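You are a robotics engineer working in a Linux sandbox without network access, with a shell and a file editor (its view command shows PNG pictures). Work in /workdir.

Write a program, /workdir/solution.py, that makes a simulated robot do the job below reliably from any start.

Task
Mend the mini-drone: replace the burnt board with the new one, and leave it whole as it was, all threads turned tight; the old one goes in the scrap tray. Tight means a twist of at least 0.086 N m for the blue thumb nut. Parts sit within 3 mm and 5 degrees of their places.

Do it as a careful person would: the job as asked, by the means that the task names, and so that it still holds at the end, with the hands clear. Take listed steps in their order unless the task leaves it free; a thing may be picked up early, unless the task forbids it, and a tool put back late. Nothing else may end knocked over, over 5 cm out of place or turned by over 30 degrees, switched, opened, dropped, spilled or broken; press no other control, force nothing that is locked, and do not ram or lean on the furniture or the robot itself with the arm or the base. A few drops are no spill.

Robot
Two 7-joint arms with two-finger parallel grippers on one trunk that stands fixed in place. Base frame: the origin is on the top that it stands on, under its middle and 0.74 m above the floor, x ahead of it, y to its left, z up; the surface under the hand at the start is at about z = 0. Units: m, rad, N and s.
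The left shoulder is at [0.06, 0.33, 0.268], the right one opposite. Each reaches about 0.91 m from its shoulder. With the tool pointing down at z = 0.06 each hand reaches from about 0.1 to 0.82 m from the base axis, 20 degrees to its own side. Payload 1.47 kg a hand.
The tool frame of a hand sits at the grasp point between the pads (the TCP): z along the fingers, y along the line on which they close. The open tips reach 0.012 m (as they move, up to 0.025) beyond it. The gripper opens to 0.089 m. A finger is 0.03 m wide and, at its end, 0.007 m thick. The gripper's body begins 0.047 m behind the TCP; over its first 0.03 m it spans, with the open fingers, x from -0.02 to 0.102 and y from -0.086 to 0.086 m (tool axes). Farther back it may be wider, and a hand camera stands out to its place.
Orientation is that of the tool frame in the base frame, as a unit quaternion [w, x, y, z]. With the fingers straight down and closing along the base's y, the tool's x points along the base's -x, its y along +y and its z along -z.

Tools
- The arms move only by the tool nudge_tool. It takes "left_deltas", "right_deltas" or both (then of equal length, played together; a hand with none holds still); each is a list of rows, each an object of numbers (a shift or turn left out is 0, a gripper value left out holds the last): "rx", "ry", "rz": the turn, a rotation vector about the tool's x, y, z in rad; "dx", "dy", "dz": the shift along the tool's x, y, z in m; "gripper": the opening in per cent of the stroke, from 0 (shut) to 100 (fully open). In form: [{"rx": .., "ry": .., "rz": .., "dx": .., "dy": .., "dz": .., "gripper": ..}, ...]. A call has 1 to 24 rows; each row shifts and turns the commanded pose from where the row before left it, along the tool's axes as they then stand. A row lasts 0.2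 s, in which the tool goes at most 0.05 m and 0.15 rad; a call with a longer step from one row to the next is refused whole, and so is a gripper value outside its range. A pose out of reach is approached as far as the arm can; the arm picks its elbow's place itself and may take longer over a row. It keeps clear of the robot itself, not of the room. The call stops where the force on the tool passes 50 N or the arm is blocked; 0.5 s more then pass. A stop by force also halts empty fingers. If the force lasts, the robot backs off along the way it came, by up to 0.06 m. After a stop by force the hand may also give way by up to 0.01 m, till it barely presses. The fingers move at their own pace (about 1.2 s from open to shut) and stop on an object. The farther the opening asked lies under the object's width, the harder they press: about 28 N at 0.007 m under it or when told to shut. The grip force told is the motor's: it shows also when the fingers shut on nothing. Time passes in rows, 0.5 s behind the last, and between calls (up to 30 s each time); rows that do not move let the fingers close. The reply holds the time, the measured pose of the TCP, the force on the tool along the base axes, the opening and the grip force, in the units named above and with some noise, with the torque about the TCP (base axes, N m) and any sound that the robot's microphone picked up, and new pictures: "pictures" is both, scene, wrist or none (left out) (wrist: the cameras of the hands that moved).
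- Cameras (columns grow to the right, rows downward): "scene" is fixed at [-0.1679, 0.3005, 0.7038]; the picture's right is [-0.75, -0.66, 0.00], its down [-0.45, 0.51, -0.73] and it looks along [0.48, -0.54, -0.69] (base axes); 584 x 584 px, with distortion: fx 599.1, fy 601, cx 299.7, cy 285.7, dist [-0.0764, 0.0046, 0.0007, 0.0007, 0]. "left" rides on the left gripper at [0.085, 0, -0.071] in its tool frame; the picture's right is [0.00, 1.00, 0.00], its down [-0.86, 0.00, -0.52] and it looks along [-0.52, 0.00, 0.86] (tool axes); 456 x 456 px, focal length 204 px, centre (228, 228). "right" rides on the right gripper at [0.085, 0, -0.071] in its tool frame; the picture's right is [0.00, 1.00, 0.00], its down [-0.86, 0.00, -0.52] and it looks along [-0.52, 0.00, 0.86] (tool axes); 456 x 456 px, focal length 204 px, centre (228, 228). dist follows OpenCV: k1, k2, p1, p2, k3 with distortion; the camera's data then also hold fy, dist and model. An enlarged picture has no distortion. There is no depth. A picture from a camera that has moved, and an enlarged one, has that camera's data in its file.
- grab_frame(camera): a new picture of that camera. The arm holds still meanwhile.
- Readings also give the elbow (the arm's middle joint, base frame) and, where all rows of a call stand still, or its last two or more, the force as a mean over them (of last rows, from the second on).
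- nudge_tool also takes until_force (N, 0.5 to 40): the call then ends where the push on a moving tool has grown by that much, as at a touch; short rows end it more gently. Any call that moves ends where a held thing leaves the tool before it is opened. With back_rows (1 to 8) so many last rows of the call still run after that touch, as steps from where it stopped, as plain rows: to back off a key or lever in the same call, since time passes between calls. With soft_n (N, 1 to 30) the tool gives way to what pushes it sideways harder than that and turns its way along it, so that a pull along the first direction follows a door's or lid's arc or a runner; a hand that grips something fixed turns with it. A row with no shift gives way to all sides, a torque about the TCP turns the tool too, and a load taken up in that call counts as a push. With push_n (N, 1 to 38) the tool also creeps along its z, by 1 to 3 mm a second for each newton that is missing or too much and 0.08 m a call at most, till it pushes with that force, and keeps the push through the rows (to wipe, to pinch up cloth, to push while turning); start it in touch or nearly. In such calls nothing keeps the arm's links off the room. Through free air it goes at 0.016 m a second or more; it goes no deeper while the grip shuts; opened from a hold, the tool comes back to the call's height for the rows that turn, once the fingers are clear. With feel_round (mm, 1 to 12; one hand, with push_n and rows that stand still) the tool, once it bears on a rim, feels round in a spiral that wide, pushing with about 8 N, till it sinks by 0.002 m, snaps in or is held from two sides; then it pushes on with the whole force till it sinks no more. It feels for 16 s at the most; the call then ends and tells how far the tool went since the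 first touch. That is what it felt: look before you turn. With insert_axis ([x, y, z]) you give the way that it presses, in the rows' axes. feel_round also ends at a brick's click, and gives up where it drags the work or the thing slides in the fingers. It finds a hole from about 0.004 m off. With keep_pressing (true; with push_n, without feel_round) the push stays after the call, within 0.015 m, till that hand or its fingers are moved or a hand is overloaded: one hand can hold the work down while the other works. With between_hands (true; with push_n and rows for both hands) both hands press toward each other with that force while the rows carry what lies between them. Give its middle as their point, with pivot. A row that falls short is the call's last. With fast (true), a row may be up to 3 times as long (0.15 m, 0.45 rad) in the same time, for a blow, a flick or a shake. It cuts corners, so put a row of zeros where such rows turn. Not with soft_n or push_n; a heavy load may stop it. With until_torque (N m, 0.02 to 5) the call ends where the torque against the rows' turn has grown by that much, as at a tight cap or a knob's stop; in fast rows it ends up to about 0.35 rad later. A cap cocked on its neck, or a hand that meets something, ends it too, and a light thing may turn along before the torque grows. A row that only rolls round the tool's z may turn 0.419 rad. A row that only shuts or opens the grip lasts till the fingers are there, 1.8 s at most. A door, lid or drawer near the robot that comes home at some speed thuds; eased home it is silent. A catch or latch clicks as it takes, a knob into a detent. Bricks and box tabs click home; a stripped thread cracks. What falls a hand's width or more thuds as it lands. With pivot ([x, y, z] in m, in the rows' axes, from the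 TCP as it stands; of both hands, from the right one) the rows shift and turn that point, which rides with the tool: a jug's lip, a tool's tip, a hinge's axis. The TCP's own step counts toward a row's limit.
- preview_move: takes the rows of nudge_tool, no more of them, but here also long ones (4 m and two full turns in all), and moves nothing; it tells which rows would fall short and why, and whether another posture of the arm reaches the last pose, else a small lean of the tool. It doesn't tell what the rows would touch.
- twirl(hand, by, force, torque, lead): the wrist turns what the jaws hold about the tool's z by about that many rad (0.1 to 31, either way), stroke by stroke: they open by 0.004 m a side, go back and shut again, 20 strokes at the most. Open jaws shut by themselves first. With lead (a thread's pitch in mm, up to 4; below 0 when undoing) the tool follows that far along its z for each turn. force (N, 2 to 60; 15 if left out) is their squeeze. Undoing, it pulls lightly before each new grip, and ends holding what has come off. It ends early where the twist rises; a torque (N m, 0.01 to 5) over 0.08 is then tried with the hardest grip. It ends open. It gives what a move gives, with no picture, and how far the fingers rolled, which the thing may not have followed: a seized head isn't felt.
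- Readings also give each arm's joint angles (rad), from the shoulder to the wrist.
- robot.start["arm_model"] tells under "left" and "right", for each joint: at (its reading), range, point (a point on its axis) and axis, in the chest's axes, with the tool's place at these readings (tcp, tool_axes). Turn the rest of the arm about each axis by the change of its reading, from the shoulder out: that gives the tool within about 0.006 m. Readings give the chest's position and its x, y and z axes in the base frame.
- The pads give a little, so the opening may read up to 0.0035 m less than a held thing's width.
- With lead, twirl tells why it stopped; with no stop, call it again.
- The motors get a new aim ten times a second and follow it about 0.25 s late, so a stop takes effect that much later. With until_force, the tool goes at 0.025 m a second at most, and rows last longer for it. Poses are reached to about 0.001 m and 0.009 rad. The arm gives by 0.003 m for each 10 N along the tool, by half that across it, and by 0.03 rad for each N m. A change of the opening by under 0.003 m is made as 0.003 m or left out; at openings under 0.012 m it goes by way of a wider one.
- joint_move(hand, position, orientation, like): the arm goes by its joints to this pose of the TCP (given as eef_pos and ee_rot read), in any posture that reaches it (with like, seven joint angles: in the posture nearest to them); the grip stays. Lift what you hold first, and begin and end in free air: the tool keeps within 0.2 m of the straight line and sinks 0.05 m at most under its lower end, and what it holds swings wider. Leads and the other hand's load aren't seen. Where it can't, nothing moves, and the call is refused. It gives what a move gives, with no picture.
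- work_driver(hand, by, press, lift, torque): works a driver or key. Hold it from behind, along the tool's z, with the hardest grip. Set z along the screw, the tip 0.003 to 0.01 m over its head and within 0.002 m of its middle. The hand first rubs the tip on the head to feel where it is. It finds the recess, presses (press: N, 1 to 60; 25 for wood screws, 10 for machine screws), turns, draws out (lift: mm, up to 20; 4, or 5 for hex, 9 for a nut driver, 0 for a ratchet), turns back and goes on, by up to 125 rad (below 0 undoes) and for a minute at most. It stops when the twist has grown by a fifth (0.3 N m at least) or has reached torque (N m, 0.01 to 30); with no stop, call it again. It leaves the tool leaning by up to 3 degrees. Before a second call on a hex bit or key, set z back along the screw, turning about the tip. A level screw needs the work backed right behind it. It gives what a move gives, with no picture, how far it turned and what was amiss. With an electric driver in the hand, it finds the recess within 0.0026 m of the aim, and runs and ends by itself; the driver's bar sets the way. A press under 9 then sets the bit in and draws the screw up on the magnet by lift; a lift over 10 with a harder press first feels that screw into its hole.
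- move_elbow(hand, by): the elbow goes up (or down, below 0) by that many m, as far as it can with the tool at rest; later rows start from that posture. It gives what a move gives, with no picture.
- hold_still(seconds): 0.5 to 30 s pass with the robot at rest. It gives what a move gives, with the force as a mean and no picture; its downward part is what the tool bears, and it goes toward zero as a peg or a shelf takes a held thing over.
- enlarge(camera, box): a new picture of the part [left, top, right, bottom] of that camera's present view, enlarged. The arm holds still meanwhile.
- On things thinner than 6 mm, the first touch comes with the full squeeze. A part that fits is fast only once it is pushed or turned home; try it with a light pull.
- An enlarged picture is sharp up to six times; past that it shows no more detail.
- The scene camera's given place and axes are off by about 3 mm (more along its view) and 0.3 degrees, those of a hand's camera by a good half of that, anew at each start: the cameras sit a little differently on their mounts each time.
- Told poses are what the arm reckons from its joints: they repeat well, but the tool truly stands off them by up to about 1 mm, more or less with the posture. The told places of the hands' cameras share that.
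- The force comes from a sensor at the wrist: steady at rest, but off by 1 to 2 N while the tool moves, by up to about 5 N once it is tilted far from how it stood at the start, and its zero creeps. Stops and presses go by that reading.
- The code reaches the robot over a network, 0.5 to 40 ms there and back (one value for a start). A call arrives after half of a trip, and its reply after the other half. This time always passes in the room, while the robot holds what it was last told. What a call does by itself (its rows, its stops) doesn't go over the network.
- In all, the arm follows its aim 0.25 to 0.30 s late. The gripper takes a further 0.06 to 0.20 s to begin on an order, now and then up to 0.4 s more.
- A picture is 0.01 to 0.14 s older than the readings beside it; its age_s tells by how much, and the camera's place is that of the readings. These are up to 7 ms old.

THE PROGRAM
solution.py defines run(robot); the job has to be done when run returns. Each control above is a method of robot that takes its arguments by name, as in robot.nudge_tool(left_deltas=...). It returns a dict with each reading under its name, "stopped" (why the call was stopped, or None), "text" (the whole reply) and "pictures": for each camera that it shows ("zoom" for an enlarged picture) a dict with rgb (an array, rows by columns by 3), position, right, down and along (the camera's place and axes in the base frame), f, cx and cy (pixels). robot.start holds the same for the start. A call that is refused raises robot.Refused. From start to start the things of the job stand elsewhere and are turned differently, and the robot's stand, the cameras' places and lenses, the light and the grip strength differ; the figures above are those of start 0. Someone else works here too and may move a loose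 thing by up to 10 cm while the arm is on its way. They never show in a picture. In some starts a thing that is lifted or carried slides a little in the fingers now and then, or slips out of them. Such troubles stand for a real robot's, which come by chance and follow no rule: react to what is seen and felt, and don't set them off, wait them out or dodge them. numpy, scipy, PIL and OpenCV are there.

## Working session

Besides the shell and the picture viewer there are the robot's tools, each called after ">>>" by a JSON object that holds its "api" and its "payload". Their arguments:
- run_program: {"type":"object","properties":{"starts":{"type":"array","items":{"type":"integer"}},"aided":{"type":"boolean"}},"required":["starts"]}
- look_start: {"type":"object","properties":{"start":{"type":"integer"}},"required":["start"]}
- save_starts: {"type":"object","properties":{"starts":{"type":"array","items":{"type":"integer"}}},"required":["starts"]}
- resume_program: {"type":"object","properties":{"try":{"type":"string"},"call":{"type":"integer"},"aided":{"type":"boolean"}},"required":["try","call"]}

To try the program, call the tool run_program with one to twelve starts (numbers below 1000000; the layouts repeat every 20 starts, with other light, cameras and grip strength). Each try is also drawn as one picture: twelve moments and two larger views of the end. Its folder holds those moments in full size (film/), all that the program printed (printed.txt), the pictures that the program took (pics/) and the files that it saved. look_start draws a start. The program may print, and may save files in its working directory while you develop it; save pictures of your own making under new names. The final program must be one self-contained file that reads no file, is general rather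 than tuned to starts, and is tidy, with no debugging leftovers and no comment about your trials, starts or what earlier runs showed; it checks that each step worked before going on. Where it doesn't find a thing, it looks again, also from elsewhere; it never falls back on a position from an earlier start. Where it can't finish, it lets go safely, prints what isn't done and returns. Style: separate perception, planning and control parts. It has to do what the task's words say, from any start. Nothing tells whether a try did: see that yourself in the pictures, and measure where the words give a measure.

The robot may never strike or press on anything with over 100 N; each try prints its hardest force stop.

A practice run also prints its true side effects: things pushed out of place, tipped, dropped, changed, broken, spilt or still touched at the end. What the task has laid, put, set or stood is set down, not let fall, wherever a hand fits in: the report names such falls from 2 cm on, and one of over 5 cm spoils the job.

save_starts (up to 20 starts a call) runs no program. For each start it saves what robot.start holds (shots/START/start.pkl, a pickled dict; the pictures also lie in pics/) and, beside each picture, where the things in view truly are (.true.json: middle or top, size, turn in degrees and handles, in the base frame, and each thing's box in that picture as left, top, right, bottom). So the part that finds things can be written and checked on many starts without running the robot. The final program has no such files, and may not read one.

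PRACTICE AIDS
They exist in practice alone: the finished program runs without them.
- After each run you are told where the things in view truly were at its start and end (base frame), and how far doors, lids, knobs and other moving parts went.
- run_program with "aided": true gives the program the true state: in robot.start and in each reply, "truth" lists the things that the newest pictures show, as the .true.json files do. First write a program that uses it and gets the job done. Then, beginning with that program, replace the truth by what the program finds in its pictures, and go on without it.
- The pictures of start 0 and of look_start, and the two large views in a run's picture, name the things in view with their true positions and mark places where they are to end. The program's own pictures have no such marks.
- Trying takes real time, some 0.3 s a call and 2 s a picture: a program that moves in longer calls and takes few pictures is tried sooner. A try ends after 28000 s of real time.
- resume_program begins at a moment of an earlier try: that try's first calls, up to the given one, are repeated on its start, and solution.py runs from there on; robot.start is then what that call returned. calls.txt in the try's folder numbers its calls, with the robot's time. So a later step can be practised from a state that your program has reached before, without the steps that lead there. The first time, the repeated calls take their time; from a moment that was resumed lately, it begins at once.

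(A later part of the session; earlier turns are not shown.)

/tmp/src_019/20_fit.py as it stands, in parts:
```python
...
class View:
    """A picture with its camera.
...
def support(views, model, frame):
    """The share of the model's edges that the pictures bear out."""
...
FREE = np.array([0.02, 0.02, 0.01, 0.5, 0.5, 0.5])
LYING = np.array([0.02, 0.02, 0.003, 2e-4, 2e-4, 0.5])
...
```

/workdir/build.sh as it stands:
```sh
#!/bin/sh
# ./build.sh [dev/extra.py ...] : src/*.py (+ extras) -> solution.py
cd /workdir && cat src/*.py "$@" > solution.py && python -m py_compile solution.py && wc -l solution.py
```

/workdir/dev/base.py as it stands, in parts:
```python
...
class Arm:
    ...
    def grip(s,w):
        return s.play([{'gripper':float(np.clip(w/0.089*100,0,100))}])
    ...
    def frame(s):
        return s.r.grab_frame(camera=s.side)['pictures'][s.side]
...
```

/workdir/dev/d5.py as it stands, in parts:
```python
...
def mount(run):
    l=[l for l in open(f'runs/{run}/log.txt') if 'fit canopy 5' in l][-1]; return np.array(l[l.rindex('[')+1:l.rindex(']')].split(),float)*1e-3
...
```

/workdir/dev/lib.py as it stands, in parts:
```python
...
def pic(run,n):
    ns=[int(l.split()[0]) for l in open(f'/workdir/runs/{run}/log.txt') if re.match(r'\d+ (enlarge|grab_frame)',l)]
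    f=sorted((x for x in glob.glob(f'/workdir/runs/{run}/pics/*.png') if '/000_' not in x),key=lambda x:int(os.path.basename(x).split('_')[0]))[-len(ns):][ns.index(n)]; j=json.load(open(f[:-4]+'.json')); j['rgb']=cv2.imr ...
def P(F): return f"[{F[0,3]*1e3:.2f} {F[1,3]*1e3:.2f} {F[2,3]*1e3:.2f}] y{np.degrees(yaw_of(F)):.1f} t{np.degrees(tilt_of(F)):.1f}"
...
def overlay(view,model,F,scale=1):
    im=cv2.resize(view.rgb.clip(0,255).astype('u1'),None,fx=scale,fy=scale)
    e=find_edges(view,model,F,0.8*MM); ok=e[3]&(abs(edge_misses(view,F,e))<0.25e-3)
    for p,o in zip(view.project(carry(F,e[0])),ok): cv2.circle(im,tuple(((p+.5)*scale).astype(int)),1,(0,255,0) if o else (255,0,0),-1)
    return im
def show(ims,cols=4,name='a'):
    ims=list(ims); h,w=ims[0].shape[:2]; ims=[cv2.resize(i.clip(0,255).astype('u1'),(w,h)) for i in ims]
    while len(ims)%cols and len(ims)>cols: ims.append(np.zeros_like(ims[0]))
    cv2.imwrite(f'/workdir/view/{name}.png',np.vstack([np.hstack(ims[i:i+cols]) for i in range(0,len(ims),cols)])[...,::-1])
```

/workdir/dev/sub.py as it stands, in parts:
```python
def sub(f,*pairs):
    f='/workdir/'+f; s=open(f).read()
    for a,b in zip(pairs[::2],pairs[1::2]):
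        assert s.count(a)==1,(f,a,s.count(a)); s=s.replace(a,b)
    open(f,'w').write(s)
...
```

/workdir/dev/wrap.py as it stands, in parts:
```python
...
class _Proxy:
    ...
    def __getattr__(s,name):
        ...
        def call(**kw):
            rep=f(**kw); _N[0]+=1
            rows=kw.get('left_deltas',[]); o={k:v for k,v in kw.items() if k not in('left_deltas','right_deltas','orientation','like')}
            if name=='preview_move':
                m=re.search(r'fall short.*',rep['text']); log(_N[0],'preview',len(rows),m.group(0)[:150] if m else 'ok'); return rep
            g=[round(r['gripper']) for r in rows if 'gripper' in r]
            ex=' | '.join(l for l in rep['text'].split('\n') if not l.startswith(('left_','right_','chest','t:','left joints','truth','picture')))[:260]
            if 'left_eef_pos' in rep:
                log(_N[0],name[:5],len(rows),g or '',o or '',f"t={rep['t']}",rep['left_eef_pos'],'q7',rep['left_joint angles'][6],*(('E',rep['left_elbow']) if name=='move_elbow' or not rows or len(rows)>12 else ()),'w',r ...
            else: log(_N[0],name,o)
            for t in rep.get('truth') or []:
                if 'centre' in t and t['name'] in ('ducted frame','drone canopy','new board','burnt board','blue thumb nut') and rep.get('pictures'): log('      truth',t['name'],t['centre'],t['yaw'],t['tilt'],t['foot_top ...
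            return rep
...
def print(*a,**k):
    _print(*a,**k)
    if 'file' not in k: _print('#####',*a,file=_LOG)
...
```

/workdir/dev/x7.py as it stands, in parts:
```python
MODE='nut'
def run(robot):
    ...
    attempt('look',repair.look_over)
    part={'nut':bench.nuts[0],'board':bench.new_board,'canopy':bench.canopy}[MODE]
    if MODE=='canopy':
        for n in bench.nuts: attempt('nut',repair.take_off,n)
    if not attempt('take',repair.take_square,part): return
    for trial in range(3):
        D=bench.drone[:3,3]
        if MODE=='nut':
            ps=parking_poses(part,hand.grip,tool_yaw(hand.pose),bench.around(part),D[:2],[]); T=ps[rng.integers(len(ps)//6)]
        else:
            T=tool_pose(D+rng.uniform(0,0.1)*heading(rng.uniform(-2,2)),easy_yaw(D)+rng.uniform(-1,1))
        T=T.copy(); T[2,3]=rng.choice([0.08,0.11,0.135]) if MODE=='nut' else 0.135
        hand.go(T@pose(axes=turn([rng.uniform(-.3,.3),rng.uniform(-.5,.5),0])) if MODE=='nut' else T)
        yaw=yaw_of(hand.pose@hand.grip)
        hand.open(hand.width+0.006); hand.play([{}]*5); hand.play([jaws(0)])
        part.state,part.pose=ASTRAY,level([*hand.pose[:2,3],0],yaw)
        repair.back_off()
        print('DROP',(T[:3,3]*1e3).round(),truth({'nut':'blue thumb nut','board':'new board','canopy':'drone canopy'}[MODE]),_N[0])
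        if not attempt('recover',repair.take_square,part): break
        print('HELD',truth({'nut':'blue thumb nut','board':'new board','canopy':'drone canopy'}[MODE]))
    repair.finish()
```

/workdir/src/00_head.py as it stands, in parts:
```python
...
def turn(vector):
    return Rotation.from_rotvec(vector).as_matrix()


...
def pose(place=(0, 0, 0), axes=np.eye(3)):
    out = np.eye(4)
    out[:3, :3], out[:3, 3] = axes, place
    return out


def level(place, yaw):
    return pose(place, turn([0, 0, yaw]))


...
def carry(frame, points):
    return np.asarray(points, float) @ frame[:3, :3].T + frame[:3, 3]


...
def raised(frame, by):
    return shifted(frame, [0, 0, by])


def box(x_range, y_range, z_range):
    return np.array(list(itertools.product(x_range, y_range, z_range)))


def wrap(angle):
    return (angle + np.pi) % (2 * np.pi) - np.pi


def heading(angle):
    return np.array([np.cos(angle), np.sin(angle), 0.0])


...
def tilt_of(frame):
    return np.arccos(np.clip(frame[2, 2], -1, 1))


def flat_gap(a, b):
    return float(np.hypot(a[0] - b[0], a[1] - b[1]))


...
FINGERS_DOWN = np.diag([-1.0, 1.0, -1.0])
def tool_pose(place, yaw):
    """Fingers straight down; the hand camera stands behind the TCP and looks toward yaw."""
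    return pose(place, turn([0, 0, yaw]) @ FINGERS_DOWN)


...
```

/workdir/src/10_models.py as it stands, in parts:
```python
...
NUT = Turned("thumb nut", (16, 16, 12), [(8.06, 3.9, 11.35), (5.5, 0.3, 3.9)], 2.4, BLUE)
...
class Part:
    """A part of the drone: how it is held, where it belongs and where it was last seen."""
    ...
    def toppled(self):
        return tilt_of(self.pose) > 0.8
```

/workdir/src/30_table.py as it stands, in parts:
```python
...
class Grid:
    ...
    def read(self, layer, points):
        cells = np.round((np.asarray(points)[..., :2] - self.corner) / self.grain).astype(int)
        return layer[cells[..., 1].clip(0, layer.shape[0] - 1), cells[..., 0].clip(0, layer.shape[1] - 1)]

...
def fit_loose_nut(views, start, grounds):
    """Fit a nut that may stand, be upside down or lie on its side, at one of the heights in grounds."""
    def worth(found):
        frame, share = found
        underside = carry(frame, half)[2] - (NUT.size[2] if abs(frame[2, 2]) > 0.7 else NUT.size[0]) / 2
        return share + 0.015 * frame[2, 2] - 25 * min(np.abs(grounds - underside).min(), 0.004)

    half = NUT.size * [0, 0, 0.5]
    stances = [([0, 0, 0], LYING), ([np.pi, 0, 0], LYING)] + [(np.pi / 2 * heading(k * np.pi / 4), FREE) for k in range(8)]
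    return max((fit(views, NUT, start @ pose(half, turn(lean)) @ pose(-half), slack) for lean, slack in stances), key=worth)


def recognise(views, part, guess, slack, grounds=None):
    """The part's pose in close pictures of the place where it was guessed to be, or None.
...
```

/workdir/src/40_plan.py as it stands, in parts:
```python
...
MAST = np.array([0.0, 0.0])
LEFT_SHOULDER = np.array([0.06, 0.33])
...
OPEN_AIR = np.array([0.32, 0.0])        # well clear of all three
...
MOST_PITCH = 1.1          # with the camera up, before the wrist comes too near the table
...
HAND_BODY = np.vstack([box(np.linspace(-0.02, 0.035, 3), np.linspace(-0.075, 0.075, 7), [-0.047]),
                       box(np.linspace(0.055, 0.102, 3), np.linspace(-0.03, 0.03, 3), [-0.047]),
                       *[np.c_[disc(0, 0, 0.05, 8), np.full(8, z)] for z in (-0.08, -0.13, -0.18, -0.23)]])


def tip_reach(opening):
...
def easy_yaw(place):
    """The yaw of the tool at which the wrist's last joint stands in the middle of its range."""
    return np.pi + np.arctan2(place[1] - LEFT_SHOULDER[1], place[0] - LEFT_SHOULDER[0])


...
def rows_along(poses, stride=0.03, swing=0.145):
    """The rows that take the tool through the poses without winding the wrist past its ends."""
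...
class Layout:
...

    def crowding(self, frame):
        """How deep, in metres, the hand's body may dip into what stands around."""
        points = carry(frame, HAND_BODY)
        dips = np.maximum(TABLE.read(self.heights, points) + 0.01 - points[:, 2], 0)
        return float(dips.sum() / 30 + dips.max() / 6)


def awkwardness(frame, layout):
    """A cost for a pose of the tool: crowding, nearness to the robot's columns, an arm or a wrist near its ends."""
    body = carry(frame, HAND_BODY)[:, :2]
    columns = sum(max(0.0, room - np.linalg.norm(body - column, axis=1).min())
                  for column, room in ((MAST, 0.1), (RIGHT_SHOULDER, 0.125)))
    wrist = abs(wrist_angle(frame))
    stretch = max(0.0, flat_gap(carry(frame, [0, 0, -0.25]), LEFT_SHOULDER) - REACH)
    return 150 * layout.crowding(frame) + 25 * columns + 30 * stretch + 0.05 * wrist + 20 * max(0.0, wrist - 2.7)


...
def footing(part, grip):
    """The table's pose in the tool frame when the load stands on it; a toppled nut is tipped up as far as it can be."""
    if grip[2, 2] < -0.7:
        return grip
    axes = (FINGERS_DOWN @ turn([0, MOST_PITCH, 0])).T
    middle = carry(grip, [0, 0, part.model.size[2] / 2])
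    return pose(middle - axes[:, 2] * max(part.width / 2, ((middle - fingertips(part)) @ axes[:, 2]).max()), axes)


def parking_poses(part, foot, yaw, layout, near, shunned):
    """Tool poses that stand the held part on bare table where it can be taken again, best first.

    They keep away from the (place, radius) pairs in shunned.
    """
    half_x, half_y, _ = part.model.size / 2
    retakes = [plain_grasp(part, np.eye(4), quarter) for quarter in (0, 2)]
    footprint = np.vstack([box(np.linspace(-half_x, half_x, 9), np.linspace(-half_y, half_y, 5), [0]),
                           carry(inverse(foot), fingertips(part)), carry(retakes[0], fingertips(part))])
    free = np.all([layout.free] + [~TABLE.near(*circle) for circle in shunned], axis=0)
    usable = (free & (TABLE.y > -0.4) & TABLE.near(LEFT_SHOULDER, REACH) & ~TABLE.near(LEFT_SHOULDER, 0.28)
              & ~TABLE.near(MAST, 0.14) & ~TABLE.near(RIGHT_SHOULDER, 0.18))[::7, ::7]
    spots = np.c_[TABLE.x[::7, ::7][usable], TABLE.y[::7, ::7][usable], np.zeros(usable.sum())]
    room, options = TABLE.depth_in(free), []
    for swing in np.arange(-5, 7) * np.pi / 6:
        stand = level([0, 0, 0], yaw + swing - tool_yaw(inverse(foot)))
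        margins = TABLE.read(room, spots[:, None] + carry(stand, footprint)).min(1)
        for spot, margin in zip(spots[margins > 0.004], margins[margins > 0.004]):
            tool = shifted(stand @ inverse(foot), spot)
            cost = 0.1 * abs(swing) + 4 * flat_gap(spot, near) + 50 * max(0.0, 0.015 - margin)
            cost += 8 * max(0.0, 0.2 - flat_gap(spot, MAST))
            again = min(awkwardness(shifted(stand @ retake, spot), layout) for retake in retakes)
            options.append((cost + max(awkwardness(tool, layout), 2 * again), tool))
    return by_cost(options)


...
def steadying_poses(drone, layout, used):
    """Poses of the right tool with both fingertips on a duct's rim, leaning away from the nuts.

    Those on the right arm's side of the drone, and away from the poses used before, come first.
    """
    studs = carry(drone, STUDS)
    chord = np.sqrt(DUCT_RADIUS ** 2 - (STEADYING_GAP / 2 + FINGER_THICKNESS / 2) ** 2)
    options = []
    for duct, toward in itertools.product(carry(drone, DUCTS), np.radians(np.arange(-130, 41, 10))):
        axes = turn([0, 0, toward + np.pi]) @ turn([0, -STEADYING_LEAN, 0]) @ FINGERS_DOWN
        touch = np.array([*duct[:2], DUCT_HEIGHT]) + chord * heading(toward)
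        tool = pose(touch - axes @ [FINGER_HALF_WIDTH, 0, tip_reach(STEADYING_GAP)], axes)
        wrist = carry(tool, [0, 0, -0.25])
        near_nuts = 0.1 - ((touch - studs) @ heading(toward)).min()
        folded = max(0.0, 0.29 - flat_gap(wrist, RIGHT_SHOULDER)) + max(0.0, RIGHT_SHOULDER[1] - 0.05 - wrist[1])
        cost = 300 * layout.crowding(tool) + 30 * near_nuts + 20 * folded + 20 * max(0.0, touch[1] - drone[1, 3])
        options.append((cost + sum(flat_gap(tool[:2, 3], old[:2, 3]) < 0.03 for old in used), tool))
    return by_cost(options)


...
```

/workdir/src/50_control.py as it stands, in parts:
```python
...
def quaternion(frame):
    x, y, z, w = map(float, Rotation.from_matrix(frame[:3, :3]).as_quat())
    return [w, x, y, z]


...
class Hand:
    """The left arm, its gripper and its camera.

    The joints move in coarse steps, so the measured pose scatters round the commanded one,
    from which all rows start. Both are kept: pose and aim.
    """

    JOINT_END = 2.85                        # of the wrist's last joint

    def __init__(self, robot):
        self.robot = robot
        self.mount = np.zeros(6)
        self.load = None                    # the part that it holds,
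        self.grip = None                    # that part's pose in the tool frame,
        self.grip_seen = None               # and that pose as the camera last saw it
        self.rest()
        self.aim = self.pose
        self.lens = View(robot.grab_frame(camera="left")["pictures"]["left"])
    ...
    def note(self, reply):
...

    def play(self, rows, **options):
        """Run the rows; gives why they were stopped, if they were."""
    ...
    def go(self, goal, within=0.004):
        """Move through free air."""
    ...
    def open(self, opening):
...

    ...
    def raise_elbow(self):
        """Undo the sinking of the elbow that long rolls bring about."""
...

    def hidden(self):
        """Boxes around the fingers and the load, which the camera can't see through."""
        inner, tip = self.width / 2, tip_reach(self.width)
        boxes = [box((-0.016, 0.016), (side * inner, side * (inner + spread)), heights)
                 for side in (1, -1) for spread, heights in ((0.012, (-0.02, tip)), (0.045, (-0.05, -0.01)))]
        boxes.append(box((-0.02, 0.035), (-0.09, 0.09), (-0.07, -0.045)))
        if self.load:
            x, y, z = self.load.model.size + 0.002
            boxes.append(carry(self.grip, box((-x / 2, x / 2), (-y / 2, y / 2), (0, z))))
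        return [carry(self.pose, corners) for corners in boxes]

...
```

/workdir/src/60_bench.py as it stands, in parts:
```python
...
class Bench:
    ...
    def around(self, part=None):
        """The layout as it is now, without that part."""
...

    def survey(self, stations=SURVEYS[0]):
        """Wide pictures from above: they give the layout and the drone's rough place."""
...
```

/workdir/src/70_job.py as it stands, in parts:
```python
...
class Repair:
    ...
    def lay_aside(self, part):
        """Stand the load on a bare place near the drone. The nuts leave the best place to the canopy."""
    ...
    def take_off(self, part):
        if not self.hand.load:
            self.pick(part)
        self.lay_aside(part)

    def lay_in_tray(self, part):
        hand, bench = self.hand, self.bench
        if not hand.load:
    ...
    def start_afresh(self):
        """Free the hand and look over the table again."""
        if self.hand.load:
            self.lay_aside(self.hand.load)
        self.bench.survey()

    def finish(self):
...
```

```bash
cd /workdir && grep -A60 'DROP' runs/022_start2/log.txt | grep -v "truth\|preview" | sed 's/ F \[[^]]*\] T \[[^]]*\]//' | cut -c1-150 | awk '/fit /{n++; if(n%10!=1) next} {print}' | head -40; grep -n "candidates" runs/022_start2/log.txt | head -3 | cut -c1-200; grep -n "enlarge" runs/022_start2/log.txt | sed -n 12,24p | cut -c1-90; cat dev/d5.py | head -20
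```

```text
##### DROP [190. -81. 110.] [([216.0, -193.0, 8.0], -31.0, 45), ([383.0, -99.0, 59.0], -82.0, 0)] 81
82 move_ 0  {'hand': 'left', 'by': 0.2} t=140.6 [0.1894, -0.0813, 0.1352] q7 -0.124 E [0.0659, 0.307, 0.5651] w 0.008 left hand out of reach, approach
84 nudge 7   t=142.5 [0.1597, -0.0296, 0.1167] q7 0.222 w 0.008 
    go [-0.6, -0.6, 0.7, -0.1, -0.1, 0.2]
85 enlarge {'camera': 'left', 'box': [174, 87, 278, 191]}
86 nudge 7   t=144.5 [0.1898, -0.0813, 0.1166] q7 0.216 w 0.008 
    go [0.1, 0.0, 0.6, 0.0, -0.0, 0.1]
87 enlarge {'camera': 'left', 'box': [183, 162, 271, 250]}
    fit thumb nut 2 from [189.7 -81.3 -0.0] y121.3 t0.0 to [189.7 -81.3 -0.0] y121.3 t0.0 0.0 
88 nudge 1 [100]  t=146.5 [0.1898, -0.0813, 0.1165] q7 0.216 w 0.0884 
89 nudge 13   t=149.7 [0.3002, -0.0505, 0.3302] q7 -0.564 E [0.0719, 0.3101, 0.565] w 0.0884 
    go [0.2, -0.5, 0.2, 0.1, -0.1, 0.1]
90 grab_frame {'camera': 'left'}
91 nudge 16   t=153.4 [0.3302, -0.0801, 0.33] q7 0.986 E [0.096, 0.276, 0.5591] w 0.0884 
    go [0.2, -0.1, 0.0, 0.0, -0.0, -0.0]
92 grab_frame {'camera': 'left'}
    survey ('[352.5 -102.5 33.0] y-172.5 t0.0', '[228.5 -300.2 12.0] y87.0 t0.0', '[231.0 59.1 8.0] y94.1 t0.0')
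    candidates [[217.0, -193.0, 2.0], [398.0, -93.0, 2.0]]
94 nudge 13   t=158.8 [0.1746, -0.1512, 0.1179] q7 0.586 E [0.096, 0.2192, 0.5417] w 0.0884 
    go [-0.1, -0.3, -0.1, -0.0, -0.1, -0.0]
95 enlarge {'camera': 'left', 'box': [174, 88, 278, 192]}
277:    candidates [[217.0, -193.0, 2.0], [398.0, -93.0, 2.0]]
434:    candidates [[216.0, -193.0, 2.0]]
526:    candidates [[217.0, -194.0, 2.0]]
240:87 enlarge {'camera': 'left', 'box': [183, 162, 271, 250]}
281:95 enlarge {'camera': 'left', 'box': [174, 88, 278, 192]}
290:97 enlarge {'camera': 'left', 'box': [183, 162, 271, 250]}
320:100 enlarge {'camera': 'left', 'box': [175, 88, 279, 192]}
329:102 enlarge {'camera': 'left', 'box': [183, 162, 271, 250]}
438:111 enlarge {'camera': 'left', 'box': [174, 86, 279, 191]}
447:113 enlarge {'camera': 'left', 'box': [183, 162, 271, 250]}
481:119 enlarge {'camera': 'left', 'box': [175, 87, 279, 191]}
490:121 enlarge {'camera': 'left', 'box': [182, 162, 270, 250]}
530:128 enlarge {'camera': 'left', 'box': [174, 87, 279, 192]}
539:130 enlarge {'camera': 'left', 'box': [183, 163, 271, 251]}
598:139 enlarge {'camera': 'left', 'box': [175, 89, 279, 193]}
607:141 enlarge {'camera': 'left', 'box': [183, 163, 271, 251]}
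exec(open('dev/lib.py').read())
def mount(run):
    l=[l for l in open(f'runs/{run}/log.txt') if 'fit canopy 5' in l][-1]; return np.array(l[l.rindex('[')+1:l.rindex(']')].split(),float)*1e-3
def before(run,msg,k=2,nth=0):
    L=open(f'runs/{run}/log.txt').read().split('\n'); i=[i for i,l in enumerate(L) if msg in l][nth]
    return [View(pic(run,n),mount(run)) for n in [int(l.split()[0]) for l in L[:i] if re.match(r'\d+ enlarge',l)][-k:]]
if __name__=='__main__':
    ims=[overlay(v,TRAY,level([.1795,-.3505,0],np.radians(87.1))) for v in before('020_start4',"tray isn't in view")]
    ims+=[overlay(v,BOARD,level([.2812,-.3288,.0035],np.radians(87.6))) for v in before('020_start5',"isn't seen in the tray")]
    ims+=[overlay(v,NUT,level([.2617,-.1228,.057],0)) for v in before('020_start12',"isn't on its stud")]
    show(ims[::2]+ims[1::2],3)
    d=[]
    for f in glob.glob('runs/0[12][09]_start*/log.txt'):
        for l in open(f):
            m=re.match(r' +fit plate (\d) from \[(.*?)\] y(\S+) .* to \[(.*?)\] y(\S+) \S+ (\S+)',l)
            if m and m.group(4).endswith('33.0') and m.group(2).endswith('33.0'):
                a,b=np.array(m.group(2).split(),float),np.array(m.group(4).split(),float); d.append((np.linalg.norm(a-b),abs((float(m.group(5))-float(m.group(3))+180)%360-180),float(m.group(6))))
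    d=np.array(d); print(len(d),np.percentile(d,[10,50,75,90,95,100],axis=0).T)
```

```bash
cd /workdir && grep -h -A1 -m1 "grab_frame" runs/021_start0/log.txt | head -2 | cut -c1-100; cat > dev/ed.py <<'EOF'
from sub import *
sub('src/10_models.py','        return tilt_of(self.pose) > 0.8','        return self.model is NUT and tilt_of(self.pose) > 0.5')
sub('src/30_table.py',
'(NUT.size[2] if abs(frame[2, 2]) > 0.7 else NUT.size[0]) / 2','(NUT.size[2] if abs(frame[2, 2]) > 0.9 else NUT.size[0]) / 2',
'''    stances = [([0, 0, 0], LYING), ([np.pi, 0, 0], LYING)] + [(np.pi / 2 * heading(k * np.pi / 4), FREE) for k in range(8)]
''','''    stances = [([0, 0, 0], LYING), ([np.pi, 0, 0], LYING)]
    stances += [(lean * heading(k * np.pi / 4), FREE) for lean in (np.pi / 4, np.pi / 2) for k in range(8)]
''',
'"""Fit a nut that may stand, be upside down or lie on its side, at one of the heights in grounds."""','"""Fit a nut that may stand, be upside down, lean or lie on its side, at one of the heights in grounds."""')
sub('src/40_plan.py',
'''    def crowding(self, frame):
        """How deep, in metres, the hand's body may dip into what stands around."""
        points = carry(frame, HAND_BODY)
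''','''    def crowding(self, points):
        """How deep, in metres, these points of an arm may dip into what stands around."""
''',
'''def awkwardness(frame, layout):
    """A cost for a pose of the tool: crowding, nearness to the robot's columns, an arm or a wrist near its ends."""
    body = carry(frame, HAND_BODY)[:, :2]
    columns = sum(max(0.0, room - np.linalg.norm(body - column, axis=1).min())
''','''def wrist_underside(frame):
    """Points under the left arm's wrist, which stands off the tool's axis toward the shoulder."""
    axis = frame[:3, 2]
    offset = np.cross(axis, np.cross(heading(easy_yaw(frame[:3, 3])), axis))
    return frame[:3, 3] - 0.247 * axis + 0.076 * offset / np.linalg.norm(offset) + WRIST_CAP


def awkwardness(frame, layout):
    """A cost for a pose of the tool: crowding, nearness to the robot's columns, an arm or a wrist near its ends."""
    body = carry(frame, HAND_BODY)
    crowding = layout.crowding(body) + 3 * layout.crowding(wrist_underside(frame))
    columns = sum(max(0.0, room - np.linalg.norm(body[:, :2] - column, axis=1).min())
''',
'return 150 * layout.crowding(frame) + 25 * columns','return 150 * crowding + 25 * columns',
'cost = 300 * layout.crowding(tool) + 30 * near_nuts + 20 * folded + 20 * max(0.0, touch[1] - drone[1, 3])',
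'cost = 300 * layout.crowding(carry(tool, HAND_BODY)) + 30 * near_nuts + 20 * (folded + max(0.0, touch[1] - drone[1, 3]))',
'''for z in (-0.08, -0.13, -0.18, -0.23)]])
''','''for z in (-0.08, -0.13, -0.18, -0.23)]])
WRIST_CAP = box((-0.05, 0, 0.05), (-0.05, 0, 0.05), [-0.09])
''',
'''    if grip[2, 2] < -0.7:
        return grip
    axes = (FINGERS_DOWN @ turn([0, MOST_PITCH, 0])).T
''','''    if part.model is not NUT or grip[2, 2] < -0.8:
        return grip
    axes = (FINGERS_DOWN @ turn([0, min(np.arccos(-grip[2, 2]), MOST_PITCH), 0])).T
''',
'cost += 8 * max(0.0, 0.2 - flat_gap(spot, MAST))','cost += 8 * max(0.0, 0.2 - flat_gap(spot, MAST)) + 3 * max(0.0, flat_gap(spot, LEFT_SHOULDER) - 0.55)')
sub('src/50_control.py',
'''    JOINT_END = 2.85                        # of the wrist's last joint
''','''    JOINT_END = 2.85                        # of the wrist's last joint
    USUAL = [0.9, 0.1, 0, 1.8, 0, 1.3, 0]   # the joints with the fingers pointing down in the open air
''',
'''    def hidden(self):''','''    def unwind(self):
        """Go back to the usual posture, in the open air above all that stands on the table."""
        place = [*OPEN_AIR, 0.33]
        self.play(rows_along([self.aim, raised(self.aim, max(0.0, 0.2 - self.aim[2, 3])), pose(place, self.aim[:3, :3])]))
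        if self.pose[2, 3] > 0.3:
            self.note(self.robot.joint_move(hand="left", position=place, like=self.USUAL,
                                            orientation=quaternion(tool_pose(place, easy_yaw(place)))))
            self.aim = self.pose

    def hidden(self):''')
sub('src/70_job.py',
'''        if self.hand.load:
            self.lay_aside(self.hand.load)
        self.bench.survey()
''','''        self.hand.unwind()
        if self.hand.load:
            self.lay_aside(self.hand.load)
        self.bench.survey()
''',
'''                return
            self.lay_aside(part)
''','''                return
            self.lay_aside(part)
            hand.raise_elbow()
''')
sub('dev/wrap.py',"'q7',rep['left_joint angles'][6],","'q7',rep['left_joint angles'][6],*([np.round(rep['left_joint angles'],1).tolist()] if name in('joint_move','move_elbow') or kw.get('until_force')==6 else ()),")
EOF
cd dev && python ed.py; cd ..; ./build.sh dev/wrap.py; cat > dev/d6.py <<'EOF'
exec(open('dev/d5.py').read().split("if __name__")[0])
import time
ims=[]
for run,ns,g in (('022_start2',(95,97),(.217,-.193)),('022_start2',(111,113),(.217,-.193))):
    vs=[View(pic(run,n),mount(run)) for n in ns]; t=time.time()
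    F=recognise(vs,Part('n',NUT),level([*g,.002],0),FREE,np.array([0.])); print(F is not None and P(F),F is not None and support(vs,NUT,F),time.time()-t)
    ims+=[overlay(v,NUT,F) if F is not None else v.rgb for v in vs]
show(ims)
EOF
python dev/d6.py
```

```text
2 grab_frame {'camera': 'left'}
      truth ducted frame [0.204, -0.113, 0.03] -78.0 0 [0.0, 0.061]
1885 solution.py
[214.06 -189.17 2.34] y93.3 t40.7 0.891566265060241 0.3705880641937256
[214.11 -189.36 3.03] y142.7 t40.3 0.7844311377245509 0.3615303039550781
```

```bash
cd /workdir && python - <<'EOF'
s=open('dev/x7.py').read()
s=s.replace("        hand.go(T@pose(axes=turn([rng.uniform(-.3,.3),rng.uniform(-.5,.5),0])) if MODE=='nut' else T)\n","""        if MODE=='nut': T[2,3]=rng.choice([0.06,0.075,0.09]); T=T@pose(axes=turn([rng.uniform(-.2,.2),rng.uniform(0.3,.6),0]))
        try: hand.go(T)
        except Setback as e: print('test go',e)
""").replace("len(ps)//6","len(ps)//12")
open('dev/x7.py','w').write(s)
EOF
./build.sh dev/wrap.py dev/x7.py
```

```text
1925 solution.py
```

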